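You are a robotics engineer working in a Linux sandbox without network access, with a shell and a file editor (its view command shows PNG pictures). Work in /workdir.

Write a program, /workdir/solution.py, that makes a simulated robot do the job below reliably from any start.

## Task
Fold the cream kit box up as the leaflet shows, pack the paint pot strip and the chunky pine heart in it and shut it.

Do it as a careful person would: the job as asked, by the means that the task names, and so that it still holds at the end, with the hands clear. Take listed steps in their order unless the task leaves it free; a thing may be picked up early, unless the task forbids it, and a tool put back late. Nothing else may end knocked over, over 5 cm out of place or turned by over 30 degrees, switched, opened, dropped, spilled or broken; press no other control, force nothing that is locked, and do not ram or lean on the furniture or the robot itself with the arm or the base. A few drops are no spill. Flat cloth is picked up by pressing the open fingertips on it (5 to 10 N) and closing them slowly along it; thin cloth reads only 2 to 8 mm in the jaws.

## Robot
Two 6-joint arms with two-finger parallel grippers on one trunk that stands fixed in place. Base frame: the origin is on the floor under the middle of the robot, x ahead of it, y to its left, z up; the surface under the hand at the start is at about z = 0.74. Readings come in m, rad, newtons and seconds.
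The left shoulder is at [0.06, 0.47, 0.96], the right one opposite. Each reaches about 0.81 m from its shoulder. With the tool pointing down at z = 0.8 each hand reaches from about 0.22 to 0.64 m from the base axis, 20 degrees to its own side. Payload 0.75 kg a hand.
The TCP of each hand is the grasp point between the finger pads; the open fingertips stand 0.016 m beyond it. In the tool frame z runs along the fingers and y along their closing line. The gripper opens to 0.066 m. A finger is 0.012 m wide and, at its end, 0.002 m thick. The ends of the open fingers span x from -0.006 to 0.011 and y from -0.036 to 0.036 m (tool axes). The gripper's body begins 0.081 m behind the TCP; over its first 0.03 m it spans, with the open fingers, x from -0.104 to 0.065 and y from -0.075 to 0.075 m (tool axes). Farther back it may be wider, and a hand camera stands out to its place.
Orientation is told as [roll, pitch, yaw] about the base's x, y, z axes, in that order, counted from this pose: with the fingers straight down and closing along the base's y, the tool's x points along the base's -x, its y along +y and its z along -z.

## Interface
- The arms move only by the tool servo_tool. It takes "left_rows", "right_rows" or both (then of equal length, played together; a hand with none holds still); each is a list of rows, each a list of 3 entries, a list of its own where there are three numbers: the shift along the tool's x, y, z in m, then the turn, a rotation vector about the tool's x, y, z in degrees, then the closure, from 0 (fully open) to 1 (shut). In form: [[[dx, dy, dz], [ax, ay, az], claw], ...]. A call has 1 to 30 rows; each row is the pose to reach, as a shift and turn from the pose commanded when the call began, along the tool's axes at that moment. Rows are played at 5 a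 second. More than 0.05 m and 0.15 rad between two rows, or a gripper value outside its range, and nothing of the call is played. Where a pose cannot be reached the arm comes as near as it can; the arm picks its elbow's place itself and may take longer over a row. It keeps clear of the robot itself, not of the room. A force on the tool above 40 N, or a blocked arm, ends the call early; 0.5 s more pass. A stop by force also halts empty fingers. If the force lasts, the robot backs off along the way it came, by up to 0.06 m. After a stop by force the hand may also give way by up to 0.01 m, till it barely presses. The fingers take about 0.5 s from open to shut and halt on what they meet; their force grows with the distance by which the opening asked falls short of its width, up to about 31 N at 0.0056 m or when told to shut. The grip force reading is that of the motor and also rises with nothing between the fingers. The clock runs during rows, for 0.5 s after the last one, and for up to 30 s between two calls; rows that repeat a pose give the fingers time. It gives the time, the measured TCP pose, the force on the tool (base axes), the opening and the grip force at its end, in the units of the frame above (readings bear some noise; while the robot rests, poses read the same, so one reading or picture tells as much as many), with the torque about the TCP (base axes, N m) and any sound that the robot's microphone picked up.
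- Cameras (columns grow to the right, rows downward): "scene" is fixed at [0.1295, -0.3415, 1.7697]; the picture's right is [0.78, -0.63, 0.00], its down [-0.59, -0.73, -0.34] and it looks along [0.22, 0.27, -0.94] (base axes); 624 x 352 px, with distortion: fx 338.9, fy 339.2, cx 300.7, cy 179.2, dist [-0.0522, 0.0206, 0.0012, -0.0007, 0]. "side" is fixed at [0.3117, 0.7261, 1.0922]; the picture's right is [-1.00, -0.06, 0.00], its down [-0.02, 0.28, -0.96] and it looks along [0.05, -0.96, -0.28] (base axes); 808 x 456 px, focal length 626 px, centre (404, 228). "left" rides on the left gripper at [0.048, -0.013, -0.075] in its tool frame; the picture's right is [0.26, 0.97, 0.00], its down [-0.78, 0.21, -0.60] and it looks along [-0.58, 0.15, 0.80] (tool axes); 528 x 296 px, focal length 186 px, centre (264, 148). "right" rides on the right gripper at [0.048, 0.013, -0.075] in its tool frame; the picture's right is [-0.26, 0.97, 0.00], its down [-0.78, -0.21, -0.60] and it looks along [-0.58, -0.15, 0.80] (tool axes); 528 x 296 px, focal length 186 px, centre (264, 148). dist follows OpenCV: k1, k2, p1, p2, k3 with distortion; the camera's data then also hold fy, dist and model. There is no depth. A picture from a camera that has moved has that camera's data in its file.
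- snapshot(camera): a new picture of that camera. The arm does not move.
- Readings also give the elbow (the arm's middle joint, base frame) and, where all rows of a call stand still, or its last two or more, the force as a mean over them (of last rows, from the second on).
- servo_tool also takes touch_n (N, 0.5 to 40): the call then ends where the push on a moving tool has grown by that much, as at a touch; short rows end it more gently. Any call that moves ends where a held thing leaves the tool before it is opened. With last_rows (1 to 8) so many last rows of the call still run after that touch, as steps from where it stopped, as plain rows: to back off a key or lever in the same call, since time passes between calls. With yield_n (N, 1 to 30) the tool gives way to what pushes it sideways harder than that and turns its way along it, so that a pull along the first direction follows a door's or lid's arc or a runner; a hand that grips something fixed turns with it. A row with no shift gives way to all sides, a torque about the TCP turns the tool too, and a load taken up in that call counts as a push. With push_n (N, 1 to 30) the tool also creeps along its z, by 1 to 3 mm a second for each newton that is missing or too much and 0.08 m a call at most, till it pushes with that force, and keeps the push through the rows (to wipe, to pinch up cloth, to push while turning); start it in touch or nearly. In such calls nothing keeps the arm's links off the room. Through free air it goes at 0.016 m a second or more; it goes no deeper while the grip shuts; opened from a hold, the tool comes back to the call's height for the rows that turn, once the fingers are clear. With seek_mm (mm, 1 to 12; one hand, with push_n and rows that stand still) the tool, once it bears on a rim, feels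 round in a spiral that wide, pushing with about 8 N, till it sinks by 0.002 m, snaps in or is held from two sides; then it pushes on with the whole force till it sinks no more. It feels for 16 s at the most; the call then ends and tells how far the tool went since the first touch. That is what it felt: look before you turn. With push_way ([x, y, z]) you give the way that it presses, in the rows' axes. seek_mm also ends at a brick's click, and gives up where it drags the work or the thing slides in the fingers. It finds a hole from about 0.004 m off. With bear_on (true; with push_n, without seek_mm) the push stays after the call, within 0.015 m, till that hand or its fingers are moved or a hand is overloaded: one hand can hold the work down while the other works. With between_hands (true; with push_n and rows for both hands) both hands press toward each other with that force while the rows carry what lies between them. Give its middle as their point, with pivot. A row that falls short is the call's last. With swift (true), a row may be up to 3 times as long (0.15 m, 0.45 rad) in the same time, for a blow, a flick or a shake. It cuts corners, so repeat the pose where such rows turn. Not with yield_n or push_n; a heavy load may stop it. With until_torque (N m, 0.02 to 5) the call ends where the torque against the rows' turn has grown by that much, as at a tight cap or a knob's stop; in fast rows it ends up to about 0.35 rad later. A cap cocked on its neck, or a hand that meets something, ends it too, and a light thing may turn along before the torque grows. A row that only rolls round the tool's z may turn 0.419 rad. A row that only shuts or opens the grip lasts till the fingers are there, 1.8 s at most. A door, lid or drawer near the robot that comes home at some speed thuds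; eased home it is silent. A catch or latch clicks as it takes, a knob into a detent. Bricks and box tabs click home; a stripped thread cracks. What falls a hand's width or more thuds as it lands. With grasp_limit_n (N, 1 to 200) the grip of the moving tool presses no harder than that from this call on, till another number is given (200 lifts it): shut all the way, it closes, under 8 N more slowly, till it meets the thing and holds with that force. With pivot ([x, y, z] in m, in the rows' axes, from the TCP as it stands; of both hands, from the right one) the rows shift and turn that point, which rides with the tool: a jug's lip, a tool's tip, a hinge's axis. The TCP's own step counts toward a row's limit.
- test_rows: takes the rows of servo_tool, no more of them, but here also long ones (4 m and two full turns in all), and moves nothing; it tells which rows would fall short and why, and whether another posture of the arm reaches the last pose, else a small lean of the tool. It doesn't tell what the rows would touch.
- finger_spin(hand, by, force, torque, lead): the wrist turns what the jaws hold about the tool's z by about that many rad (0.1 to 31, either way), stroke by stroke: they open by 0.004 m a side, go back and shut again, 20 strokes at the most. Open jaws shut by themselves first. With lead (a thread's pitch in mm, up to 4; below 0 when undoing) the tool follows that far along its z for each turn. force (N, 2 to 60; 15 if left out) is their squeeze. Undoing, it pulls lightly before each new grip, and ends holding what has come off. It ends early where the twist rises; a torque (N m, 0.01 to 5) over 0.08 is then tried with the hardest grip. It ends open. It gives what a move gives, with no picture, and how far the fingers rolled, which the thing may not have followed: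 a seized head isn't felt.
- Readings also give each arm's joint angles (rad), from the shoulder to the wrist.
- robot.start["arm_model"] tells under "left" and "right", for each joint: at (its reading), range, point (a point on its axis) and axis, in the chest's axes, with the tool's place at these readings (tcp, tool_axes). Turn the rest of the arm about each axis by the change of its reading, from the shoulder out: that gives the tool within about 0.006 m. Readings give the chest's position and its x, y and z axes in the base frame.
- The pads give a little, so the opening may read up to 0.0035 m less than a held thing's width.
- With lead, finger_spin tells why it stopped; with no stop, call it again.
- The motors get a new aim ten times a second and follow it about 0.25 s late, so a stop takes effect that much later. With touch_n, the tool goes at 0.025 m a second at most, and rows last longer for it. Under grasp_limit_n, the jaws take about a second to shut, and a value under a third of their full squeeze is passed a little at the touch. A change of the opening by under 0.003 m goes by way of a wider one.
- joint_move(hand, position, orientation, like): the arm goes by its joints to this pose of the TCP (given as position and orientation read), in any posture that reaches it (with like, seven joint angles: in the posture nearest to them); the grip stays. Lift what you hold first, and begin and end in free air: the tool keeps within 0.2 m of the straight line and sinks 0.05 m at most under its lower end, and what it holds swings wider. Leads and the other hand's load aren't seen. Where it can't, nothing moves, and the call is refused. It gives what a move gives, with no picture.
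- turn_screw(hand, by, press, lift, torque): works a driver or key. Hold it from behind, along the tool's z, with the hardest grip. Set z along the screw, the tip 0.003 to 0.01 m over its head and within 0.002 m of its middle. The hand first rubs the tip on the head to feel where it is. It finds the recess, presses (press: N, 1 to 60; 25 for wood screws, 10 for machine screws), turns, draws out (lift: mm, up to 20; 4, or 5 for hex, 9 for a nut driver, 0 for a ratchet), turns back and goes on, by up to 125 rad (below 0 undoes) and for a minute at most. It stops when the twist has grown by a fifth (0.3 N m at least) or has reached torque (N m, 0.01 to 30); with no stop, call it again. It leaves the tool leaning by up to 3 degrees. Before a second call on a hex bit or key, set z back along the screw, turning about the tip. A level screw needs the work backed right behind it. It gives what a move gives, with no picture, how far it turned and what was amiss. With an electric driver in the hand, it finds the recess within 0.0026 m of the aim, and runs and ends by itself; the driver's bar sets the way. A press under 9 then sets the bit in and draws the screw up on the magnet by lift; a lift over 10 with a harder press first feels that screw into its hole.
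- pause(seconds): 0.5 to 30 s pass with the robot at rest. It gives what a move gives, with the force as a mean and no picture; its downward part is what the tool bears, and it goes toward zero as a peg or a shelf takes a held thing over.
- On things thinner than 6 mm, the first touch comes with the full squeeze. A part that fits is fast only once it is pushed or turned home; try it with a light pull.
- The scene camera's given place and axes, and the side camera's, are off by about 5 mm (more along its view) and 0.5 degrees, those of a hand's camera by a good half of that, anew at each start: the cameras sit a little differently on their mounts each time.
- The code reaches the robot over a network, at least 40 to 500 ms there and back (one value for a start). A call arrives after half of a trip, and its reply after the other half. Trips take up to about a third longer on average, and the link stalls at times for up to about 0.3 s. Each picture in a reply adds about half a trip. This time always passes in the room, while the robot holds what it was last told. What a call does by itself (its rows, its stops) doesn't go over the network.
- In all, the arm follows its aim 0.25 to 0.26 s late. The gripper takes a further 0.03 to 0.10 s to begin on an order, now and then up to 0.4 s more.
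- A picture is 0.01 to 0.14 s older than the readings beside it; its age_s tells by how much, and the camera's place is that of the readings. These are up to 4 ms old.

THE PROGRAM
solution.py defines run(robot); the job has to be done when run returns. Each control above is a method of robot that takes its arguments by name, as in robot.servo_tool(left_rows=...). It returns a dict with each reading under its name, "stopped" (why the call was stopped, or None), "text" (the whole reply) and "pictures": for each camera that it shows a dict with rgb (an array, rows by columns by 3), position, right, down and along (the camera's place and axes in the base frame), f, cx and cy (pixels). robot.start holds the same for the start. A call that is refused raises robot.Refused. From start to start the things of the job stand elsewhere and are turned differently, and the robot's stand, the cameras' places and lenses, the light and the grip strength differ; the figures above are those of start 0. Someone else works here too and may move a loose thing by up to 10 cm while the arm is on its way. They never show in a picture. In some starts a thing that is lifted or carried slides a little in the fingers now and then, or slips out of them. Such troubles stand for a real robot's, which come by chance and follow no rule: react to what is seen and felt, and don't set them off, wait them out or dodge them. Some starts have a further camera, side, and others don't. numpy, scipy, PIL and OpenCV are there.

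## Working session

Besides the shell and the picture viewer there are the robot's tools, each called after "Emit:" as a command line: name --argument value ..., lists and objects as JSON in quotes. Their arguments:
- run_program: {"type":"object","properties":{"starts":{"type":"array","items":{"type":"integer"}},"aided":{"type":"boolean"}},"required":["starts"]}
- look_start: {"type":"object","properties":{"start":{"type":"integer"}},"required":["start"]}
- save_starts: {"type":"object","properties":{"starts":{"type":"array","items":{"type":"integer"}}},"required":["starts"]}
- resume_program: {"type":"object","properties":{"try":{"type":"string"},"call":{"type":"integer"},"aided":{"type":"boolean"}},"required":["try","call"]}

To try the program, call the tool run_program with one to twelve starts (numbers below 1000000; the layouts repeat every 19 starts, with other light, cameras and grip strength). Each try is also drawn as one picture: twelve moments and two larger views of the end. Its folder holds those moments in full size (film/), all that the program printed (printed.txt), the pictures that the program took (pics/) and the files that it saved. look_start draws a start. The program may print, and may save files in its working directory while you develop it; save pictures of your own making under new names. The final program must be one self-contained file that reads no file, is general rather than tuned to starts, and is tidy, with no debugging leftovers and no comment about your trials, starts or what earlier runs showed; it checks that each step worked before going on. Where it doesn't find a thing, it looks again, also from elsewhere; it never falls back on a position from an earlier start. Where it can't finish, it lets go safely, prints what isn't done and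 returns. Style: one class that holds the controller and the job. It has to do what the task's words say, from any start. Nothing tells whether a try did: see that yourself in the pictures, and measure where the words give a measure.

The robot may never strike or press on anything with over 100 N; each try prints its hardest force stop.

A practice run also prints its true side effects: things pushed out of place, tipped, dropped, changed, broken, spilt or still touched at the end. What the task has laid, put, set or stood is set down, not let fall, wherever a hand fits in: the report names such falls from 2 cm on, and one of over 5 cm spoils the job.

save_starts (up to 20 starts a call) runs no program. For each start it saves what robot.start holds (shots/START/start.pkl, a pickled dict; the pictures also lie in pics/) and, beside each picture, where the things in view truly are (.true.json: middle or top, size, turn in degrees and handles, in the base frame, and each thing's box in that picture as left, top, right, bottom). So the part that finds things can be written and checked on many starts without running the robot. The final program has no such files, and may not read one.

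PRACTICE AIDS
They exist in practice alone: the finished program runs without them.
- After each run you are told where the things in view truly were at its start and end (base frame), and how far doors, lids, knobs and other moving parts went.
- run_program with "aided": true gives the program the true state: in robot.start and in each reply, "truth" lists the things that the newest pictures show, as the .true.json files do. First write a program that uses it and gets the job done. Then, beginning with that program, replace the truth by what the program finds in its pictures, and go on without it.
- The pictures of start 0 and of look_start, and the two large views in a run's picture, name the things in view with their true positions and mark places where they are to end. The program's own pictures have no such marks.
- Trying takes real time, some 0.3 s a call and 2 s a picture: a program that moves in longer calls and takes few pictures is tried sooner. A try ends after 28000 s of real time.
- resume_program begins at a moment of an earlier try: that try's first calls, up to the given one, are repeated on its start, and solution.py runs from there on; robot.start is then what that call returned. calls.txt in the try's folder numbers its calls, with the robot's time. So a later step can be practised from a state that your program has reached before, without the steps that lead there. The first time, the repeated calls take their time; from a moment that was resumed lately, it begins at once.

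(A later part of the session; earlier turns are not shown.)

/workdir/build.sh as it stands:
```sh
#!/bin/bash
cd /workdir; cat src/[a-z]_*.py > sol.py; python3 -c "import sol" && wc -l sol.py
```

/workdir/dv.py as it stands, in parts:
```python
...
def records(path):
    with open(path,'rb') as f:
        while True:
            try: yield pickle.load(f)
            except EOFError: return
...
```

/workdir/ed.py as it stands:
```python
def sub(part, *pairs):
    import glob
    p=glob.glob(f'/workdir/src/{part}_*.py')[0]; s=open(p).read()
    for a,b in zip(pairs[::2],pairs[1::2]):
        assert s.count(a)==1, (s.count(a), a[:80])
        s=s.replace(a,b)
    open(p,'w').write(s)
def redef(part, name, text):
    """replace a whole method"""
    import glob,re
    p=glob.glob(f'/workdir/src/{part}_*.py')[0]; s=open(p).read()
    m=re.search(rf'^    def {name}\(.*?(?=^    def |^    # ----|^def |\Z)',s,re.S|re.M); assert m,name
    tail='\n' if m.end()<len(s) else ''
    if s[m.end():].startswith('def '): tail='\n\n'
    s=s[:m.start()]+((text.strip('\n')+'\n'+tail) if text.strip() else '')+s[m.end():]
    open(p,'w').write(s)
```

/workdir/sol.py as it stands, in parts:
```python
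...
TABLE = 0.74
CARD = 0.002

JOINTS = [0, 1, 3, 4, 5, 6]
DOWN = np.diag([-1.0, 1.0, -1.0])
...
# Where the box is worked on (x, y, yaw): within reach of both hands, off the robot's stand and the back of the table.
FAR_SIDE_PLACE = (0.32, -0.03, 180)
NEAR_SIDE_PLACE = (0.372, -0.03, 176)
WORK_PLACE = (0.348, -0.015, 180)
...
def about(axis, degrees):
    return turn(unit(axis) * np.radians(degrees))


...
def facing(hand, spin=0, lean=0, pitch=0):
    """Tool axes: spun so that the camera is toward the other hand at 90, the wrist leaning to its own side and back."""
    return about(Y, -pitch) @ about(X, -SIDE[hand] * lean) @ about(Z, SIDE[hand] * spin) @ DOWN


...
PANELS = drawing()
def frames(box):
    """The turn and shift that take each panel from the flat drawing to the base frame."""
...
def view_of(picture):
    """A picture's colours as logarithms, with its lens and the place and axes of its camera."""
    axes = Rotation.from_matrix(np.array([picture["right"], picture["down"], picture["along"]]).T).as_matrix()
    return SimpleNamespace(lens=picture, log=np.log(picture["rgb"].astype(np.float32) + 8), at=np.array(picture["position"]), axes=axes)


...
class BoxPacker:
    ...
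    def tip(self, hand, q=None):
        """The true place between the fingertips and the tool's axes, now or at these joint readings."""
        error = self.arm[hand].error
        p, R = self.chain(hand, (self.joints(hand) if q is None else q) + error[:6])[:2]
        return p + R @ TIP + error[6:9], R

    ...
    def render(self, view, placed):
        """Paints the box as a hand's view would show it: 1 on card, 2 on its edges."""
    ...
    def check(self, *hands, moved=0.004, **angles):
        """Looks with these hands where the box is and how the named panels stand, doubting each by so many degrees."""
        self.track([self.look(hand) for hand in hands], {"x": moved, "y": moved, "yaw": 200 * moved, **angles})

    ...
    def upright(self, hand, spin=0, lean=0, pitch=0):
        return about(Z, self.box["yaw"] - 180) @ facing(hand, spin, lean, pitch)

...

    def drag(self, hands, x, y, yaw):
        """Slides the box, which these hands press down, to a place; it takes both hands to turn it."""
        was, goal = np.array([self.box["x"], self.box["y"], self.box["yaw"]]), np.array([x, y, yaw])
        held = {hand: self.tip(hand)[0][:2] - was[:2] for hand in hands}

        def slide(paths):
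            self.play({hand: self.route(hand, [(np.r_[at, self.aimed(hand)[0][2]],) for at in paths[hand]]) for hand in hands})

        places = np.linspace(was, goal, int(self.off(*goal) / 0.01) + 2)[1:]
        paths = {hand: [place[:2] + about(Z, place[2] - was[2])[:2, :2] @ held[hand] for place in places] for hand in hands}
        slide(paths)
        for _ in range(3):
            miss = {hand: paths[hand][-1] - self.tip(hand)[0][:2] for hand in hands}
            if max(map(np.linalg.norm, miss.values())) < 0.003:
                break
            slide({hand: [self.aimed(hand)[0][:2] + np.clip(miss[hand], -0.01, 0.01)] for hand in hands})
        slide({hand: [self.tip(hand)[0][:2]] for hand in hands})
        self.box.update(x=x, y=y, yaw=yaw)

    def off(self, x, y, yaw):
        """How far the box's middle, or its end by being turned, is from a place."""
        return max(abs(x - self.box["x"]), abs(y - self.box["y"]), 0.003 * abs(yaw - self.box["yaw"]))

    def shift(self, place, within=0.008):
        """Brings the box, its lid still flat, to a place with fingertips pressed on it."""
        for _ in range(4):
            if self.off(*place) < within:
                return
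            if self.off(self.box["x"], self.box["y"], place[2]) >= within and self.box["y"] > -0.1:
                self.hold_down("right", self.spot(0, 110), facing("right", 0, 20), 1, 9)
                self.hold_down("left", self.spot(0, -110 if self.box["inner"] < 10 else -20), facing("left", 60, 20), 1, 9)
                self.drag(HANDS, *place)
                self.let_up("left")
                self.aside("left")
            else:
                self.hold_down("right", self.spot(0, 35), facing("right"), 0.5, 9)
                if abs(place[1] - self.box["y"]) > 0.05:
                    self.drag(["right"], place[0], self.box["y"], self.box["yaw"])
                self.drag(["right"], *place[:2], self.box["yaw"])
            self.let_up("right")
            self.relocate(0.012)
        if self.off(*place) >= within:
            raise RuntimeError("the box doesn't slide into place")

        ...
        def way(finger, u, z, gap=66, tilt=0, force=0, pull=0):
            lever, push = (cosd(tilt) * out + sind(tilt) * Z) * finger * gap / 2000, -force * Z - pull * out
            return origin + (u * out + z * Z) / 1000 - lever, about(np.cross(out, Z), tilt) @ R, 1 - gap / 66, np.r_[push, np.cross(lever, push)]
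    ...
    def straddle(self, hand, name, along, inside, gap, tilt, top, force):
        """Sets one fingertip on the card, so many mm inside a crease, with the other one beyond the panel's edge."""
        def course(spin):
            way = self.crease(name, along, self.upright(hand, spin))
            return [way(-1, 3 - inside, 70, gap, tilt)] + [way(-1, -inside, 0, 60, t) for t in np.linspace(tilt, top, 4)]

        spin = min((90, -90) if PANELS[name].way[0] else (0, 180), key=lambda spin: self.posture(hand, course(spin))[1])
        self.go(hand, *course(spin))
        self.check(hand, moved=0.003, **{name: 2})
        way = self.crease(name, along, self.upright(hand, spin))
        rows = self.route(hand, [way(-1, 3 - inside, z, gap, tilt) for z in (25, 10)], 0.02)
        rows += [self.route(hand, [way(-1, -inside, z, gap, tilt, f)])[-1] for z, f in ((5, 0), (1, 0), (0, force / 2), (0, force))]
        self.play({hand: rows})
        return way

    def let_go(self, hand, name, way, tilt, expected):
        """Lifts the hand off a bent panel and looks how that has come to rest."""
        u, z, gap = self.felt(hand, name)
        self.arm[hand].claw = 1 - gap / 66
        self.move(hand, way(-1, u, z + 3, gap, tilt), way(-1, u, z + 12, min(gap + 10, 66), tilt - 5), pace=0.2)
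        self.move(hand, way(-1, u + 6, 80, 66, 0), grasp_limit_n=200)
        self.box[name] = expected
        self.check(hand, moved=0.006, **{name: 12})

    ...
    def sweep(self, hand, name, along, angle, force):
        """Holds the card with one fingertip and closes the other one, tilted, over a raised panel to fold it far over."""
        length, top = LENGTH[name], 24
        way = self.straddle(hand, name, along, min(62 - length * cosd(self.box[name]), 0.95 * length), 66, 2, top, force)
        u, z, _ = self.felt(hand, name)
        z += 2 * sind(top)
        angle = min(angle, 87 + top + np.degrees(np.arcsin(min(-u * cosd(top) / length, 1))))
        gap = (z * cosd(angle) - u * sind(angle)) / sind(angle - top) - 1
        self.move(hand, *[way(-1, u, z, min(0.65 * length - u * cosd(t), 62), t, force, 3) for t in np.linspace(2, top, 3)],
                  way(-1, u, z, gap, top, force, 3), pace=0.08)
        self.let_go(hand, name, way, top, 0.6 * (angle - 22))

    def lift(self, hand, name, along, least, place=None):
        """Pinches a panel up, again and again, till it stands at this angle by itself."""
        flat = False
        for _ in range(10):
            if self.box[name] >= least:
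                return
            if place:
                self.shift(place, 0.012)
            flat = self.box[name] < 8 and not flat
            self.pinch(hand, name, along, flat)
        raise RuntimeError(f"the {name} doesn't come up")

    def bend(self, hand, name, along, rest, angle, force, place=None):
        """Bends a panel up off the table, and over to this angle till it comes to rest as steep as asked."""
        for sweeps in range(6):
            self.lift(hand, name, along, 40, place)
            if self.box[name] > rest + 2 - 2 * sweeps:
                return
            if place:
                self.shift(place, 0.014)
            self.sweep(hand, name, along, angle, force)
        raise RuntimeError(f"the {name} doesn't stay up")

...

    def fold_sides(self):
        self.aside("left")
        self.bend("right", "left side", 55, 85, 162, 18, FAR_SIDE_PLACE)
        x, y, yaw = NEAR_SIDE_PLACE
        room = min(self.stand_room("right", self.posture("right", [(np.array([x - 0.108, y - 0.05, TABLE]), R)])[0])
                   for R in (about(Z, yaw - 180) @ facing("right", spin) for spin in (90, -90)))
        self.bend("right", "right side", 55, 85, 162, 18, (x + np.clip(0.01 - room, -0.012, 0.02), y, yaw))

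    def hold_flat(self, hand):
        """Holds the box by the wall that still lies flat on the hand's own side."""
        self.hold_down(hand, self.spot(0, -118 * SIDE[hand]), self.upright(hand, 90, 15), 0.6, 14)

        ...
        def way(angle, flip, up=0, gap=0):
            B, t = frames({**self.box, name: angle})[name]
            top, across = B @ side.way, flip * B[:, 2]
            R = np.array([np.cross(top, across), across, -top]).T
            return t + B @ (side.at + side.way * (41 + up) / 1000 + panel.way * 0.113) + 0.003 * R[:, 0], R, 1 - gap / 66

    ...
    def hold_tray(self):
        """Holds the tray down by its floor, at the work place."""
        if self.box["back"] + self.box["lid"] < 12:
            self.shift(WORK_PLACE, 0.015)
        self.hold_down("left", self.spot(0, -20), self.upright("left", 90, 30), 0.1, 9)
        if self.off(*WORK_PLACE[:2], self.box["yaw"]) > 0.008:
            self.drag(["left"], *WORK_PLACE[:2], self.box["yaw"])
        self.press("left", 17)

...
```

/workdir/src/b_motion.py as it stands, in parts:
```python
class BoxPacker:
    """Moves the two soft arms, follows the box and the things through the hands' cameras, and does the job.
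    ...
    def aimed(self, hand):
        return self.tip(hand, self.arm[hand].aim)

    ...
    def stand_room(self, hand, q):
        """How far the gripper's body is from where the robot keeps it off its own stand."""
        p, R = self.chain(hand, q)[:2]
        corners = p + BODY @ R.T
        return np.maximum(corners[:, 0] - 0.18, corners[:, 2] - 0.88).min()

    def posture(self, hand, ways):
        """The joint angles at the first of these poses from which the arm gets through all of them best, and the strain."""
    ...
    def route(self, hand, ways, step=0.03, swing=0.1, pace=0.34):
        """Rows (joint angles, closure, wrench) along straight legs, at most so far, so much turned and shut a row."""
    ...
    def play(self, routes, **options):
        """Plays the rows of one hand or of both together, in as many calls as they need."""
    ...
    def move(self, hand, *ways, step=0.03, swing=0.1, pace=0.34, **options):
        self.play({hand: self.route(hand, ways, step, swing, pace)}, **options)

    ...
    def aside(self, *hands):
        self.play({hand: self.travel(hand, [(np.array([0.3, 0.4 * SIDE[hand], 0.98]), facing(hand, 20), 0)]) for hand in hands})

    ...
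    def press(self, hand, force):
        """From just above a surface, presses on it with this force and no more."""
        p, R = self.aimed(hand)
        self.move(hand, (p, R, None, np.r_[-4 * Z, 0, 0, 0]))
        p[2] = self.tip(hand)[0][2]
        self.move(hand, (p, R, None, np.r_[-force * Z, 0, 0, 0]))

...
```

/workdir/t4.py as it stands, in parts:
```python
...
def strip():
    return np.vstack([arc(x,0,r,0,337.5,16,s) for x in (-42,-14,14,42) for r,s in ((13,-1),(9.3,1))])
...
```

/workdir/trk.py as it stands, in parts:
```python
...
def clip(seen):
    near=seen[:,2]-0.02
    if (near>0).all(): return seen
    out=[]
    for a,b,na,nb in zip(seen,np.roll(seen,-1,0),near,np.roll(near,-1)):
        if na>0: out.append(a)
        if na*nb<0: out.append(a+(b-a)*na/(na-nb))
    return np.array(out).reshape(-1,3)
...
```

```bash
cd /workdir && cat > mv.sh <<'E'
#!/bin/bash
# mv.sh folder first last [width]
awk -v a=$2 -v b=$3 '$1>=a && $1<=b' /workdir/runs/$1/moves.txt | sed 's/  */ /g;s/\[ /[/g;s/\. / /g;s/\.\]/]/g;s/ \]/]/g' | cut -c1-${4:-140}
E
chmod +x mv.sh; ./mv.sh 081_start0 72 77; ./mv.sh 081_start0 108 150 | grep -v -E "let_up|aside|:4[45]"; grep -E " see " runs/081_start0/log.txt | tail -7 | cut -c1-100
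```

```text
72 slide:977 r [14.1 51.2 1] lag [-4.4 1.5 0.2] F [-3 -5 2] op 33.1 0.0 | box=422,-239,143
73 slide:977 r [16.2 51.7 1.1] lag [-6.6 3.7 0.3] F [-5 -4 4] op 33.1 0.1 | box=421,-239,143
74 slide:977 r [22.3 49.6 1.1] lag [-2.8 3.6 0.3] F [1 3 2] op 33.1 0.0 | box=417,-234,143
75 slide:977 r [22.7 49.1 0.9] lag [1.5 3.1 0.1] F [3 7 14] op 33.0 0.1 | box=417,-234,143
76 slide:977 r [22.2 49.4 1] lag [-0.5 0.3 0.2] F [-1 -4 7] op 33.3 0.1 | box=417,-234,143
77 slide:977 r [9.8 23.6 1.4] lag [0 0 0] F [-1 -1 4] op 35.6 0.0 | box=423,-220,143
109 slide:977 r [4.6 42 1] lag [-3.1 1.2 -0.1] F [-2 -5 3] op 33.4 0.2 | box=419,-211,143
110 slide:977 r [4.8 42.2 1.2] lag [-6 2.7 0] F [-3 -4 3] op 33.5 0.0 | box=419,-211,143
111 slide:977 r [6.2 41.8 1.3] lag [-7.5 3.7 0.1] F [-2 2 4] op 33.1 0.1 | box=418,-211,143
112 slide:977 r [8 43.4 1.3] lag [1.8 1.6 0.1] F [-1 -6 3] op 33.6 1.1 | box=415,-210,143
113 slide:977 r [76.2 -80.7 2] lag [-17.9 4.2 0.8] F [-2 9 16] op 32.1 0.1 | box=427,-73,146
114 slide:977 r [81.1 -82.9 2] lag [-27 4 0.8] F [-6 5 16] op 32.5 0.1 | box=424,-68,146
115 slide:977 r [92.4 -85.9 2] lag [-28.6 2.9 0.8] F [-7 4 16] op 32.7 0.1 | box=417,-60,146
116 slide:977 r [91.8 -86.4 1.6] lag [-0.6 -0.5 0.4] F [-1 -7 12] op 33.8 0.7 | box=417,-59,146
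118 relocate:1016 r [-19.3 171.6 152.2] lag [0.5 -0.2 -1.9] F [-2 -4 0] op 65.9 0.0 | box=416,-60,146
128 slide:977 l [162.5 -71.9 4.9] lag [-1.3 -9.7 0.4] F [-6 -1 4] op 0.0 24.2 | box=348,-33,166
128 slide:977 r [34.6 124.5 2] lag [-6.3 3.4 0.3] F [-5 -3 4] op 0.0 23.9 | box=348,-33,166
129 slide:977 l [163.1 -66.6 5.2] lag [-1.9 -14 0.8] F [4 -5 7] op 0.0 24.2 | box=347,-32,166
129 slide:977 r [36 123.1 2.2] lag [-11.2 5.4 0.5] F [-3 8 11] op 0.0 24.0 | box=347,-32,166
130 slide:977 l [163.7 -62.4 5] lag [-2 -14.2 0.5] F [5 -6 8] op 0.0 24.4 | box=347,-32,166
130 slide:977 r [36.5 122.3 1.7] lag [-15.6 6.6 -0.1] F [-4 16 23] op 0.0 23.9 | box=347,-32,166
131 slide:977 l [163.5 -62.1 4.8] lag [-2.2 -14.1 0.3] F [4 -5 9] op 0.0 24.4 | box=347,-32,166
131 slide:977 r [36.5 122.2 1.6] lag [-20 7.7 -0.2] F [-7 18 28] op 0.0 24.4 | box=347,-32,166
132 slide:977 l [164.9 -60.6 4.9] lag [1.4 1.5 0.5] F [-7 3 2] op 0.0 24.0 | box=346,-31,166
132 slide:977 r [37 123.8 2.2] lag [0.5 1.6 0.5] F [-1 -8 2] op 0.0 24.2 | box=346,-31,166
136 relocate:1016 r [37.8 166.2 154.4] lag [-1.1 0.7 0.3] F [-4 -2 -1] op 66.1 0.1 | box=345,-33,166
146 slide:977 l [56.3 -117.5 4.8] lag [-5.7 -11 0.1] F [-6 1 4] op 0.0 24.0 | box=335,-30,170
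146 slide:977 r [3.1 109.4 1.9] lag [-0.6 1.3 -0.3] F [2 5 12] op 0.0 24.5 | box=335,-30,170
147 slide:977 l [56.2 -117 4.5] lag [-11.4 -21.5 -0.2] F [3 -11 14] op 0.0 24.1 | box=335,-30,170
147 slide:977 r [3 109.4 1.8] lag [-1.2 2.6 -0.4] F [3 7 16] op 0.0 23.9 | box=335,-30,170
148 slide:977 l [55.2 -112.6 4.6] lag [-18.2 -27.6 -0.1] F [6 -17 22] op 0.0 24.2 | ridge=1 box=335,-30,170
148 slide:977 r [2.9 109.4 1.7] lag [-2 3.9 -0.5] F [2 11 19] op 0.0 23.9 | ridge=1 box=335,-30,170
149 slide:977 l [57.1 -106.3 5.1] lag [-23 -27.4 0.4] F [-7 -8 12] op 0.0 24.0 | ridge=1 box=335,-30,170
149 slide:977 r [3 109.3 1.8] lag [-2.6 5.1 -0.4] F [3 11 20] op 0.0 23.9 | ridge=1 box=335,-30,170
150 slide:977 l [61.8 -101.6 4.7] lag [4.7 4.6 0.1] F [4 -1 14] op 0.0 24.8 | ridge=1 box=334,-30,170
150 slide:977 r [3 110.6 2.1] lag [-0 1.2 -0.1] F [-3 -6 3] op 0.0 24.5 | ridge=1 box=334,-30,170
[87 159] see relocate:1020 426,-224,143 off [ 3 -5  0]  
[104 183] see relocate:1020 427,-214,143 off [ 3 -5  0]  
[119 205] see relocate:1020 420,-64,146 off [ 4 -4  0]  
[137 234] see relocate:1020 350,-37,166 off [ 5 -4  0]  
[155 261] see relocate:1020 338,-35,170 off [ 4 -4  0]  
[171 286] see relocate:1020 333,-35,172 off [ 5 -3  0]  
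[189 313] see relocate:1020 330,-28,176 off [ 7 -4 -1]  
```

```bash
cd /workdir && cat > tk.py <<'E'
from dv import *
def load(folder,call):
    return [r for r in records(f'/workdir/runs/{folder}/tracks.pkl') if r['call']==call][0]
def views_of(r):
    out=[]
    for d in r['views']:
        v=view_of(d['lens']); v.at,v.axes=d['at'],d['axes']; out.append(v)
    return out
def blank():
    s=BoxPacker.__new__(BoxPacker); s.random=np.random.default_rng(0); return s
def truebox(r): return {**r['box'],**r['true']}
def draw(v,boxes,scale=2):
    im=cv2.resize(np.ascontiguousarray(v.lens['rgb'][...,::-1]),None,fx=scale,fy=scale,interpolation=cv2.INTER_CUBIC); s=blank()
    for b,c in boxes:
        w=SimpleNamespace(**v.__dict__); w.lens=dict(v.lens); 
        for k in('f','cx','cy'): w.lens[k]=v.lens[k]*scale
        w.log=im; e=s.render(w,frames(b))==2
        yy,xx=np.nonzero(e); k=(xx+yy)%4<2; im[yy[k],xx[k]]=c
    return im
def show(items,out='v/a.png',cols=2,scale=1.5):
    ims=[]
    for f,c in items:
        r=load(f,c)
        for v in views_of(r): ims.append(draw(v,[(r['box'],(0,0,255)),(truebox(r),(0,160,0))],scale))
    while len(ims)%cols: ims.append(ims[0]*0)
    cv2.imwrite(out,np.vstack([np.hstack(ims[i:i+cols]) for i in range(0,len(ims),cols)]))
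E
python3 -c "
from tk import *
show([('081_start10',165),('081_start10',483),('081_start11',207),('081_start11',327)])"
```

```text
(no output)
```

View /workdir/v/a.png

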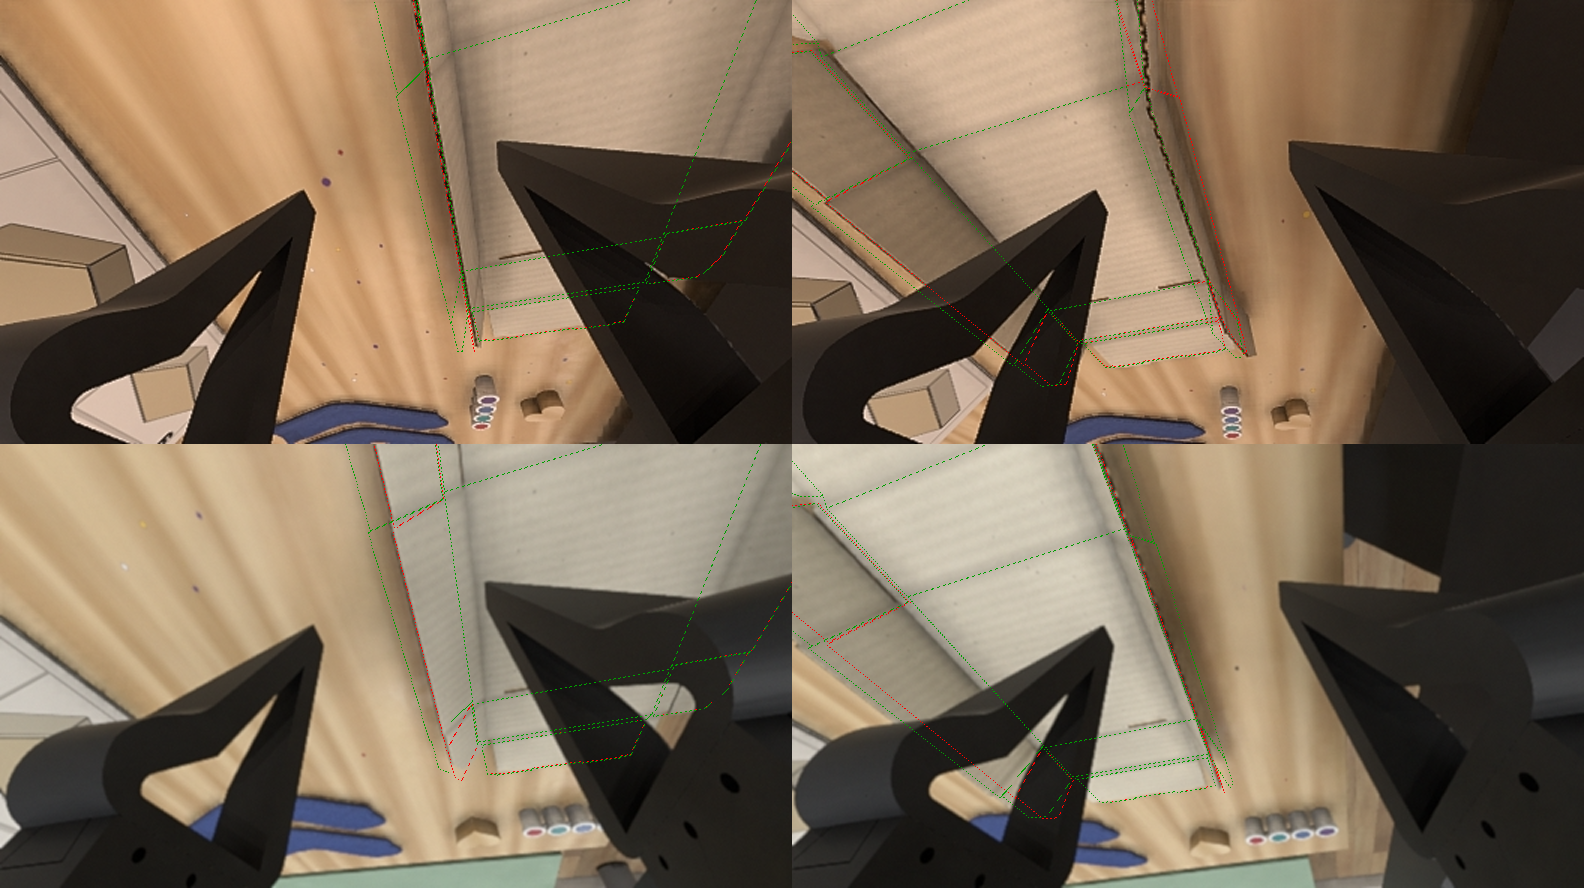

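```bash
cd /workdir && ./mv.sh 081_start10 161 164 150; ./mv.sh 081_start10 271 274 150; ./mv.sh 081_start10 290 292 150; ./mv.sh 081_start10 357 360 150;  ./mv.sh 081_start11 342 345 150; ./mv.sh 081_start11 360 363 150; ./mv.sh 081_start11 377 378 150; grep -c . runs/081_start10/moves.txt; grep -E "see (relocate|straddle)" runs/081_start10/log.txt | sed -n 3,22p | sed 's/  */ /g' | cut -c1-70
```

```text
161 straddle:1067 r [-72.7 56.2 2.6] lag [0.5 1.2 -0.5] F [2 2 32] op 66.3 0.0 | Rs=1 Ls=58 box=297,-30,182
162 sweep:1111 r [-52.9 55.7 8.2] lag [-3.7 0.7 1.6] F [-7 -2 14] op 22.8 4.6 | Rs=1 Ls=138 Lf=-4 Lb=-4 box=297,-30,182
163 let_go:1074 r [-59.2 56.4 18.2] lag [-1.1 1.4 -2.6] F [-0 0 -4] op 32.6 0.1 | Rs=1 Ls=71 box=270,-30,182
164 let_go:1075 r [-83.3 56.5 81.2] lag [-1.8 1.5 -0.8] F [4 5 1] op 66.2 0.1 | Rs=1 Ls=71 box=270,-30,182
271 straddle:1067 r [70.2 56.2 3.1] lag [-1.2 1.2 -0] F [-1 -2 28] op 65.6 0.1 | Rs=64 Ls=73 box=381,-31,179
272 sweep:1111 r [51.1 55.8 7.7] lag [4.2 0.8 0.6] F [10 7 27] op 23.3 8.7 | Rs=144 Ls=73 Rf=-9 Rb=-10 box=382,-31,179
273 let_go:1074 r [57.9 55.1 16.9] lag [1.6 0.1 -3.2] F [-4 -6 -2] op 33.5 0.4 | Rs=86 Ls=73 Rf=-4 Rb=-4 box=398,-30,180
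274 let_go:1075 r [80.2 54.4 79.3] lag [0.7 -0.6 -2.7] F [-3 -4 -2] op 65.4 0.0 | Rs=75 Ls=73 Rf=-4 Rb=-4 box=400,-30,180
290 straddle:1067 r [60.6 55.6 3.2] lag [-1.3 0.6 0] F [2 2 28] op 65.3 0.2 | Rs=75 Ls=73 Rf=-4 Rb=-4 box=386,-30,179
291 sweep:1111 r [43.7 54.2 8.3] lag [6.5 -0.8 1.5] F [11 9 30] op 22.8 9.7 | Rs=150 Ls=73 Rf=-24 Rb=-24 box=390,-29,179
292 let_go:1074 r [45.2 52.8 10.4] lag [0 0 0] F [3 3 1] op 32.2 0.3 | Rs=128 Ls=73 Rf=-6 Rb=-6 box=394,-28,179
357 straddle:1067 r [60.4 56.8 3] lag [1.3 1.8 -0.2] F [3 3 26] op 65.5 0.0 | Rs=81 Ls=80 Rf=-6 Rb=-7 ridge=1 box=383,-28,179
358 sweep:1111 r [42.9 54.7 8.8] lag [5.8 -0.4 2] F [10 8 29] op 23.1 8.4 | Rs=150 Ls=80 Rf=-25 Rb=-25 box=388,-27,178
359 let_go:1074 r [49.8 56 18.4] lag [1.7 1 -2.8] F [-5 -6 -2] op 33.2 0.2 | Rs=98 Ls=79 Rf=-10 Rb=-10 box=399,-27,179
360 let_go:1075 r [72.8 55.7 78.5] lag [1.4 0.7 -3.5] F [-3 -6 -1] op 66.0 0.0 | Rs=85 Ls=79 Rf=-10 Rb=-10 box=401,-28,179
342 straddle:1067 r [63.3 56.7 2.6] lag [2.3 1.7 -0.6] F [0 -0 28] op 65.6 0.1 | Rs=65 Ls=70 Lf=-1 Lb=-1 Lw=1 box=405,-42,176
343 sweep:1111 r [45.8 56.4 6.9] lag [6.2 1.4 0.6] F [10 8 28] op 24.0 7.6 | Rs=147 Ls=70 Rf=-17 Lf=-1 Rb=-18 Lb=-1 Lw=1 box=406,-42,176
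344 let_go:1074 r [53.7 57.3 16.1] lag [2.7 2.3 -3.2] F [-2 -3 -2] op 33.7 0.5 | Rs=87 Ls=70 Rf=-6 Lf=-1 Rb=-6 Lb=-1 Lw=1 box=423,-42,177
345 let_go:1075 r [75.5 57.5 79.4] lag [1.6 2.5 -2.6] F [-3 -4 -3] op 65.6 0.0 | Rs=77 Ls=70 Rf=-6 Lf=-1 Rb=-6 Lb=-1 box=424,-42,177
360 straddle:1067 r [59.8 55.2 2.4] lag [0.8 0.2 -0.7] F [1 -0 31] op 65.0 0.0 | Rs=76 Ls=70 Rf=-6 Lf=-1 Rb=-6 Lb=-1 Lw=1 box=391,-38,178
361 sweep:1111 r [42.6 54.5 7.4] lag [5.4 -0.5 0.9] F [7 3 27] op 25.3 8.8 | Rs=150 Ls=70 Rf=-25 Lf=-1 Rb=-25 Lb=-1 Lw=1 box=394,-38,177
362 let_go:1074 r [51.2 55.3 15.8] lag [3.4 0.3 -4] F [-3 -6 -3] op 35.7 0.4 | Rs=92 Ls=70 Rf=-10 Lf=-1 Rb=-10 Lb=-1 Lw=1 box=408,-37,178
363 let_go:1075 r [73.5 56.8 78.5] lag [3.4 1.8 -3.5] F [-3 -5 -1] op 65.6 0.1 | Rs=82 Ls=70 Rf=-10 Lf=-1 Rb=-10 Lb=-1 box=410,-38,178
377 straddle:1067 r [60.6 55.3 2.6] lag [1.6 0.3 -0.5] F [1 1 27] op 65.8 0.1 | Rs=82 Ls=70 Rf=-10 Lf=-1 Rb=-10 Lb=-1 Lw=1 box=390,-38,178
378 sweep:1111 r [47.1 53.5 9.9] lag [0 0 0] F [3 3 8] op 39.1 0.0 | Rs=119 Ls=70 Rf=-9 Lf=-1 Rb=-9 Lb=-1 Lw=1 box=395,-37,178
465
[94 176] see relocate:1020 324,-30,182 off [ 7 -1 0] 
[127 248] see straddle 326,-29,182 off [9 0 0] Ls=0/0 
[136 267] see straddle 326,-28,182 off [10 2 0] Ls=9/7 
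[144 283] see straddle 322,-30,181 off [10 0 0] Ls=23/19 
[152 299] see straddle 321,-26,181 off [11 4 0] Ls=32/29 
[160 315] see straddle 306,-29,182 off [9 1 0] Ls=60/58 
[176 344] see relocate:1020 307,-38,182 off [ 9 -4 0] Ls=85/71 
[178 349] see straddle 309,-34,182 off [11 0 0] Ls=76/71 
[201 392] see relocate:1020 374,-32,179 off [10 -3 0] Ls=87/74 
[213 409] see relocate:1020 392,-33,179 off [ 8 -4 0] Ls=87/74 
[215 414] see straddle 394,-28,179 off [10 1 0] Rs=1/1 Ls=87/74 
[223 431] see straddle 393,-24,179 off [9 5 0] Rs=11/13 Ls=87/73 
[231 448] see straddle 397,-16,179 off [11 12 0] Rs=23/25 Ls=87/73 
[248 478] see relocate:1020 391,-38,179 off [ 9 -4 0] Ls=87/73 
[250 483] see straddle 392,-35,179 off [10 -1 0] Rs=35/36 Ls=87/73 
[268 514] see relocate:1020 391,-34,179 off [10 -3 0] Ls=87/73 
[270 518] see straddle 391,-33,179 off [10 -2 0] Rs=62/64 Ls=87/73 
[287 547] see relocate:1020 395,-34,179 off [ 9 -4 0] Ls=87/73 
[289 552] see straddle 397,-32,180 off [11 -2 1] Rs=72/75 Ls=87/73 
[317 599] see relocate:1020 319,-28,183 off [ 8 -3 1] Rf=0/-6 Rb=0/-7 
```

```bash
cd /workdir
python3 - <<'E'
from ed import *
redef('e','drag','''
    def drag(self, hands, x, y, yaw):
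        """Slides the box, which these hands press down, to a place; it takes both hands to turn it."""
        was, goal = np.array([self.box["x"], self.box["y"], self.box["yaw"]]), np.array([x, y, yaw])
        held = {hand: self.tip(hand)[0][:2] - was[:2] for hand in hands}

        def ways(hand, path):
            force, last = -self.arm[hand].load[2], self.tip(hand)[0][:2]
            for at in path:
                pull = TABLE_FRICTION * force * (at - last) / max(np.linalg.norm(at - last), 0.002)
                yield np.r_[at, self.aimed(hand)[0][2]], None, None, np.r_[pull, -force, 0, 0, 0]
                last = at

        def slide(paths):
            self.play({hand: self.route(hand, list(ways(hand, paths[hand]))) for hand in hands})

        places = np.linspace(was, goal, int(self.off(*goal) / 0.01) + 2)[1:]
        paths = {hand: [place[:2] + about(Z, place[2] - was[2])[:2, :2] @ held[hand] for place in places] for hand in hands}
        slide(paths)
        miss = {hand: paths[hand][-1] - self.tip(hand)[0][:2] for hand in hands}
        if max(map(np.linalg.norm, miss.values())) > 0.003:
            slide({hand: [paths[hand][-1] + np.clip(miss[hand], -0.008, 0.008)] for hand in hands})
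        slide({hand: [self.tip(hand)[0][:2]] for hand in hands})
        self.box.update(x=x, y=y, yaw=yaw)
''')
sub('a',"CARD = 0.002\n","CARD = 0.002\nTABLE_FRICTION = 0.5\n","(0.32, -0.03, 180)","(0.318, -0.03, 179)","(0.372, -0.03, 176)","(0.372, -0.03, 178)")
sub('e','facing("right", 0, 20), 1, 9)','facing("right", 0, 20), 1, 7)','facing("left", 60, 20), 1, 9)','facing("left", 60, 20), 1, 8)','facing("right"), 0.5, 9)','facing("right"), 0.5, 6)',
'self.upright("left", 90, 30), 0.1, 9)','self.upright("left", 90, 30), 0.1, 7)',
"def shift(self, place, within=0.008):","def shift(self, place, within=0.01):",
"        if self.off(*place) >= within:\n            raise","        if self.off(*place) > within + 0.008:\n            raise",
"""        self.move(hand, way(-1, u + 6, 80, 66, 0), grasp_limit_n=200)
        self.box[name] = expected
        self.check(hand, moved=0.006, **{name: 12})""","""        self.move(hand, way(-1, u + 6, 70, 66, 0), way(0, -60, 130), grasp_limit_n=200)
        self.box[name] = expected
        self.check(hand, moved=0.008, **{name: 12}, **{ear: 5 for ear in PANELS if PANELS[ear].parent == name and expected > 60})""",
"""        self.let_go(hand, name, way, top, 0.6 * (angle - 22))""","""        self.move(hand, way(-1, u, z - 0.4, min(12 - u, 62), top / 2, force / 2), pace=0.12)
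        self.let_go(hand, name, way, top / 2, 0.6 * (angle - 24))""",
"self.shift(place, 0.012)","self.shift(place, 0.02)","self.shift(place, 0.014)","self.shift(place, 0.02)",
'self.check(hand, moved=0.003, **{name: 2})','self.check(hand, moved=0.002, **{name: 1.5})')
redef('e','fold_sides','''
    def fold_sides(self):
        x, y, yaw = NEAR_SIDE_PLACE
        room = min(self.stand_room("right", self.posture("right", [(np.array([x - 0.108, y - 0.05, TABLE]), R)])[0])
                   for R in (about(Z, yaw - 180) @ facing("right", spin) for spin in (90, -90)))
        self.aside("left")
        for name, place in (("left side", FAR_SIDE_PLACE), ("right side", (x + np.clip(0.01 - room, -0.012, 0.02), y, yaw))):
            if self.box[name] < 40:
                self.shift(place)
            self.bend("right", name, 55, 83, 158, 14, place)
''')
sub('e',"if self.box[name] > rest + 2 - 2 * sweeps:","if self.box[name] > rest + 2 - 2 * sweeps:")
E
./build.sh; cat > br.py <<'E'
import glob,re,sys
run=int(sys.argv[1]); first=int(sys.argv[2]) if len(sys.argv)>2 else 0
for d in sorted(glob.glob(f'/workdir/runs/{run:03d}_*')):
    if len(sys.argv)>3 and not d.endswith('start'+sys.argv[3]): continue
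    print('##',d.split('_')[-1]); out=[]
    for l in open(d+'/log.txt'):
        if not l.startswith('['): out.append(l.strip()[-120:]+'\n'); continue
        c,t=l.split(']')[0][1:].split(); r=re.sub(r' +',' ',l.split(']',1)[1]).strip()
        if int(c)<first: continue
        if r.startswith('see '):
            w=r.split()[1].split(':')[0]; a=r.split(']')[1].strip(); off=r.split('[')[1].split(']')[0].strip()
            bad=[x for x in a.split() if '/' in x and 'nan' not in x and abs(float(x.split('=')[1].split('/')[0])-float(x.split('/')[1]))>5]
            if w=='relocate': out.append(c+':R'+r.split()[2])
            elif w=='straddle': pass
            else: out.append(c+':'+(a if w!='let_go' else ' '.join(a.split()[:1]+[b for b in bad if b!=a.split()[0]])) )
        elif r.startswith('FAILED'): out.append('\n  '+c+' '+r.replace("'",'').replace('the arm was stopped: stopped in ','').replace(', move:','').replace('the force on the tool passe','F')[:200]+'\n')
        elif r.startswith('== DONE'): out.append(f'|{r.split()[2]} {c} t{t}'+('' if r.split()[2] in('learn_arms','park','lay_out','<lambda>') else ' '+' '.join(r.split()[3:-2]))+'|\n')
        elif r.startswith('CRASH'): out.append('CRASH')
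    print(' '.join(out))
E
```

```text
1460 sol.py
```

Emit:
run_program --starts '[10,3,0]' --aided true

```text
start 10: the program ran to its end; ended at 696 s after 344 calls; force stops 0; side effects: kit box back is still touched; kit box left front ear is still touched; picture: runs/082_start10/film.png
truly, at the start (base frame, m): cream kit box middle [0.382, -0.011, 0.741], turned -172.0 degrees; paint pot strip middle [0.355, 0.302, 0.752], turned -99.0 degrees; cream kit box inside top [0.382, -0.012, 0.742], turned -172.0 degrees; chunky pine heart middle [0.459, 0.251, 0.75], turned 147.0 degrees; cream kit box right side middle [0.28, -0.025, 0.741], turned to -0.0 degrees (shut 90.0, open 0.0); cream kit box back wall middle [0.396, -0.117, 0.741], turned to -0.0 degrees (shut 90.0, open 0.0); cream kit box right back ear middle [0.295, -0.13, 0.741], turned to 0.0 degrees (shut 90.0, open 0.0); cream kit box front wall middle [0.367, 0.095, 0.741], turned to -0.0 degrees (shut 90.0, open 0.0); cream kit box inner wall middle [0.359, 0.152, 0.741], turned to -0.0 degrees (shut 90.0, open 0.0); cream kit box right front ear middle [0.266, 0.081, 0.741], turned to -0.0 degrees (shut 90.0, open 0.0); cream kit box left side middle [0.484, 0.003, 0.741], turned to -0.0 degrees (shut 90.0, open 0.0); cream kit box wall top middle [0.363, 0.124, 0.741], turned to -0.0 degrees (shut 90.0, open 0.0); cream kit box left back ear middle [0.498, -0.102, 0.741], turned to 0.0 degrees (shut 90.0, open 0.0); cream kit box left front ear middle [0.469, 0.109, 0.741], turned to -0.0 degrees (shut 90.0, open 0.0); cream kit box lid middle [0.41, -0.218, 0.741], turned to 0.0 degrees (shut 90.0, open 0.0); blue sock middle [0.549, 0.345, 0.744], its own corners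 (two of the hem, then the upper outer ends) [[0.408, 0.382, 0.745], [0.541, 0.279, 0.745], [0.701, 0.352, 0.746], [0.674, 0.402, 0.747]], the middle of its top edge [0.521, 0.35, 0.741], 100% lying open
truly, at the end (base frame, m): cream kit box middle [0.341, -0.015, 0.741], turned -179.0 degrees; paint pot strip middle [0.355, 0.302, 0.752], turned -99.0 degrees; cream kit box inside top [0.341, -0.016, 0.742], turned -179.0 degrees; chunky pine heart middle [0.272, 0.341, 0.75], turned -136.0 degrees; cream kit box left front ear middle [0.421, 0.093, 0.767], turned to 1.5 degrees (shut 90.0, open 0.0); cream kit box back wall middle [0.342, -0.122, 0.741], turned to -0.1 degrees (shut 90.0, open 0.0); cream kit box right back ear middle [0.288, -0.095, 0.773], turned to 86.5 degrees (shut 90.0, open 0.0); cream kit box left back ear middle [0.396, -0.094, 0.773], turned to 86.5 degrees (shut 90.0, open 0.0); cream kit box lid middle [0.343, -0.224, 0.742], turned to 0.5 degrees (shut 90.0, open 0.0); cream kit box front wall middle [0.34, 0.092, 0.741], turned to 0.0 degrees (shut 90.0, open 0.0); cream kit box wall top middle [0.339, 0.121, 0.741], turned to 1.2 degrees (shut 90.0, open 0.0); cream kit box inner wall middle [0.339, 0.15, 0.742], turned to -0.0 degrees (shut 90.0, open 0.0); cream kit box left side middle [0.423, -0.014, 0.767], turned to 76.7 degrees (shut 90.0, open 0.0); cream kit box right lid wing middle [0.25, -0.229, 0.742], turned to 0.2 degrees (shut 90.0, open 0.0); cream kit box left lid wing middle [0.436, -0.227, 0.742], turned to 0.2 degrees (shut 90.0, open 0.0); cream kit box right side middle [0.259, -0.016, 0.767], turned to 77.7 degrees (shut 90.0, open 0.0)
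truly, parts that move: cream kit box right side turns from 90 (shut) to 0 (open) degrees: -0 at the start, -0 to 145.5 on the way, 77.7 at the end; cream kit box back wall turns from 90 (shut) to 0 (open) degrees: -0 at the start, -1.8 to 0.4 on the way, -0.1 at the end; cream kit box right back ear turns from 90 (shut) to 0 (open) degrees: 0 at the start, -12.6 to 161.2 on the way, 86.5 at the end; cream kit box front wall turns from 90 (shut) to 0 (open) degrees: -0 at the start, -0.1 to 1.3 on the way, 0 at the end; cream kit box inner wall turns from 90 (shut) to 0 (open) degrees: -0 at the start, -0.1 to -0 on the way, -0 at the end; cream kit box right front ear turns from 90 (shut) to 0 (open) degrees: -0 at the start, -12.5 to 0.4 on the way, -1 at the end; cream kit box left side turns from 90 (shut) to 0 (open) degrees: -0 at the start, -0 to 142.3 on the way, 76.7 at the end; cream kit box wall top turns from 90 (shut) to 0 (open) degrees: -0 at the start, -0 to 1.6 on the way, 1.2 at the end

start 3: the program ran to its end; ended at 269 s after 125 calls; force stops 0; side effects: none; picture: runs/082_start3/film.png
truly, at the start (base frame, m): cream kit box middle [0.311, -0.225, 0.741], turned 156.0 degrees; paint pot strip middle [0.315, 0.099, 0.752], turned -149.0 degrees; cream kit box inside top [0.31, -0.227, 0.742], turned 156.0 degrees; chunky pine heart middle [0.576, -0.069, 0.75], turned -84.0 degrees; cream kit box back wall middle [0.267, -0.323, 0.741], turned to -0.0 degrees (shut 90.0, open 0.0); cream kit box left back ear middle [0.361, -0.364, 0.741], turned to 0.0 degrees (shut 90.0, open 0.0); cream kit box right front ear middle [0.26, -0.086, 0.741], turned to -0.0 degrees (shut 90.0, open 0.0); cream kit box left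 side middle [0.404, -0.267, 0.741], turned to -0.0 degrees (shut 90.0, open 0.0); cream kit box inner wall middle [0.377, -0.075, 0.741], turned to -0.0 degrees (shut 90.0, open 0.0); cream kit box lid middle [0.226, -0.417, 0.741], turned to 0.0 degrees (shut 90.0, open 0.0); cream kit box left lid wing middle [0.309, -0.458, 0.741], turned to 0.0 degrees (shut 90.0, open 0.0); cream kit box wall top middle [0.366, -0.101, 0.741], turned to -0.0 degrees (shut 90.0, open 0.0); cream kit box front wall middle [0.354, -0.127, 0.741], turned to -0.0 degrees (shut 90.0, open 0.0); cream kit box right side middle [0.217, -0.184, 0.741], turned to -0.0 degrees (shut 90.0, open 0.0); cream kit box left front ear middle [0.448, -0.169, 0.741], turned to -0.0 degrees (shut 90.0, open 0.0); cream kit box lid flap middle [0.186, -0.507, 0.741], turned to 0.0 degrees (shut 90.0, open 0.0)
truly, at the end (base frame, m): cream kit box middle [0.311, -0.225, 0.741], turned 156.0 degrees; paint pot strip middle [0.304, 0.312, 0.753], turned -124.0 degrees; cream kit box inside top [0.31, -0.227, 0.742], turned 156.0 degrees; chunky pine heart middle [0.387, 0.343, 0.75], turned -47.0 degrees; cream kit box left lid wing middle [0.309, -0.458, 0.741], turned to 0.0 degrees (shut 90.0, open 0.0); cream kit box lid middle [0.226, -0.417, 0.741], turned to 0.0 degrees (shut 90.0, open 0.0); cream kit box left back ear middle [0.361, -0.364, 0.741], turned to 0.0 degrees (shut 90.0, open 0.0); cream kit box back wall middle [0.267, -0.323, 0.741], turned to -0.0 degrees (shut 90.0, open 0.0); cream kit box lid flap middle [0.186, -0.507, 0.741], turned to 0.0 degrees (shut 90.0, open 0.0); cream kit box right lid wing middle [0.14, -0.383, 0.741], turned to 0.0 degrees (shut 90.0, open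 0.0); cream kit box right back ear middle [0.174, -0.281, 0.741], turned to 0.0 degrees (shut 90.0, open 0.0); cream kit box left side middle [0.404, -0.267, 0.741], turned to -0.0 degrees (shut 90.0, open 0.0); cream kit box right side middle [0.217, -0.184, 0.741], turned to -0.0 degrees (shut 90.0, open 0.0); blue sock middle [0.549, 0.24, 0.744], its own corners (two of the hem, then the upper outer ends) [[0.408, 0.277, 0.745], [0.541, 0.174, 0.745], [0.701, 0.247, 0.746], [0.674, 0.297, 0.747]], the middle of its top edge [0.521, 0.245, 0.741], 100% lying open; cream kit box left front ear middle [0.448, -0.169, 0.741], turned to -0.0 degrees (shut 90.0, open 0.0); cream kit box front wall middle [0.354, -0.127, 0.741], turned to -0.0 degrees (shut 90.0, open 0.0)
truly, parts that move: cream kit box back wall turns from 90 (shut) to 0 (open) degrees: -0 at the start, -0 to -0 on the way, -0 at the end; cream kit box left back ear turns from 90 (shut) to 0 (open) degrees: 0 at the start, 0 to 0 on the way, 0 at the end; cream kit box right front ear turns from 90 (shut) to 0 (open) degrees: -0 at the start, -0 to -0 on the way, -0 at the end; cream kit box left side turns from 90 (shut) to 0 (open) degrees: -0 at the start, -0 to -0 on the way, -0 at the end; cream kit box inner wall turns from 90 (shut) to 0 (open) degrees: -0 at the start, -0 to -0 on the way, -0 at the end; cream kit box lid turns from 90 (shut) to 0 (open) degrees: 0 at the start, 0 to 0 on the way, 0 at the end; cream kit box left lid wing turns from 90 (shut) to 0 (open) degrees: 0 at the start, 0 to 0 on the way, 0 at the end; cream kit box wall top turns from 90 (shut) to 0 (open) degrees: -0 at the start, -0 to -0 on the way, -0 at the end

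start 0: the program ran to its end; ended at 803 s after 421 calls; force stops 1, the hardest at 40 N; side effects: kit box back is still touched; picture: runs/082_start0/film.png
truly, at the start (base frame, m): cream kit box middle [0.438, -0.236, 0.741], turned 143.0 degrees; paint pot strip middle [0.532, 0.143, 0.752], turned 20.0 degrees; cream kit box inside top [0.437, -0.237, 0.742], turned 143.0 degrees; chunky pine heart middle [0.381, 0.161, 0.75], turned -122.0 degrees; cream kit box right side middle [0.356, -0.174, 0.741], turned to -0.0 degrees (shut 90.0, open 0.0); cream kit box right back ear middle [0.292, -0.259, 0.741], turned to 0.0 degrees (shut 90.0, open 0.0); cream kit box right front ear middle [0.421, -0.089, 0.741], turned to -0.0 degrees (shut 90.0, open 0.0); cream kit box back wall middle [0.374, -0.321, 0.741], turned to -0.0 degrees (shut 90.0, open 0.0); cream kit box right lid wing middle [0.236, -0.35, 0.741], turned to 0.0 degrees (shut 90.0, open 0.0); cream kit box front wall middle [0.503, -0.151, 0.741], turned to -0.0 degrees (shut 90.0, open 0.0); cream kit box wall top middle [0.52, -0.128, 0.741], turned to -0.0 degrees (shut 90.0, open 0.0); cream kit box inner wall middle [0.538, -0.105, 0.741], turned to -0.0 degrees (shut 90.0, open 0.0); cream kit box lid middle [0.312, -0.403, 0.741], turned to 0.0 degrees (shut 90.0, open 0.0)
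truly, at the end (base frame, m): cream kit box middle [0.344, -0.014, 0.741], turned -178.0 degrees; paint pot strip middle [0.281, 0.327, 0.752], turned 0.0 degrees; cream kit box inside top [0.344, -0.016, 0.742], turned -178.0 degrees; chunky pine heart middle [0.276, 0.259, 0.75], turned -134.0 degrees; cream kit box back wall middle [0.348, -0.121, 0.741], turned to -0.1 degrees (shut 90.0, open 0.0); cream kit box right back ear middle [0.293, -0.096, 0.773], turned to 86.3 degrees (shut 90.0, open 0.0); cream kit box left back ear middle [0.399, -0.092, 0.771], turned to 86.8 degrees (shut 90.0, open 0.0); cream kit box right front ear middle [0.254, 0.089, 0.766], turned to -5.4 degrees (shut 90.0, open 0.0); cream kit box lid middle [0.352, -0.224, 0.742], turned to 0.5 degrees (shut 90.0, open 0.0); cream kit box right lid wing middle [0.26, -0.231, 0.742], turned to 0.3 degrees (shut 90.0, open 0.0); cream kit box left lid wing middle [0.445, -0.223, 0.742], turned to 0.4 degrees (shut 90.0, open 0.0); cream kit box right side middle [0.261, -0.018, 0.767], turned to 76.8 degrees (shut 90.0, open 0.0); cream kit box front wall middle [0.339, 0.093, 0.741], turned to 0.0 degrees (shut 90.0, open 0.0); cream kit box wall top middle [0.338, 0.122, 0.741], turned to 1.0 degrees (shut 90.0, open 0.0); cream kit box left side middle [0.424, -0.011, 0.767], turned to 81.8 degrees (shut 90.0, open 0.0); cream kit box inner wall middle [0.337, 0.15, 0.742], turned to -0.1 degrees (shut 90.0, open 0.0)
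truly, parts that move: cream kit box right side turns from 90 (shut) to 0 (open) degrees: -0 at the start, -0 to 144.7 on the way, 76.8 at the end; cream kit box right back ear turns from 90 (shut) to 0 (open) degrees: 0 at the start, -13.4 to 163.3 on the way, 86.3 at the end; cream kit box right front ear turns from 90 (shut) to 0 (open) degrees: -0 at the start, -13.3 to 0.3 on the way, -5.4 at the end; cream kit box back wall turns from 90 (shut) to 0 (open) degrees: -0 at the start, -1.1 to 0.3 on the way, -0.1 at the end; cream kit box right lid wing turns from 90 (shut) to 0 (open) degrees: 0 at the start, 0 to 0.4 on the way, 0.3 at the end; cream kit box front wall turns from 90 (shut) to 0 (open) degrees: -0 at the start, -0.1 to 0.6 on the way, 0 at the end; cream kit box wall top turns from 90 (shut) to 0 (open) degrees: -0 at the start, -0 to 1.1 on the way, 1 at the end; cream kit box inner wall turns from 90 (shut) to 0 (open) degrees: -0 at the start, -0.1 to -0 on the way, -0.1 at the end
```

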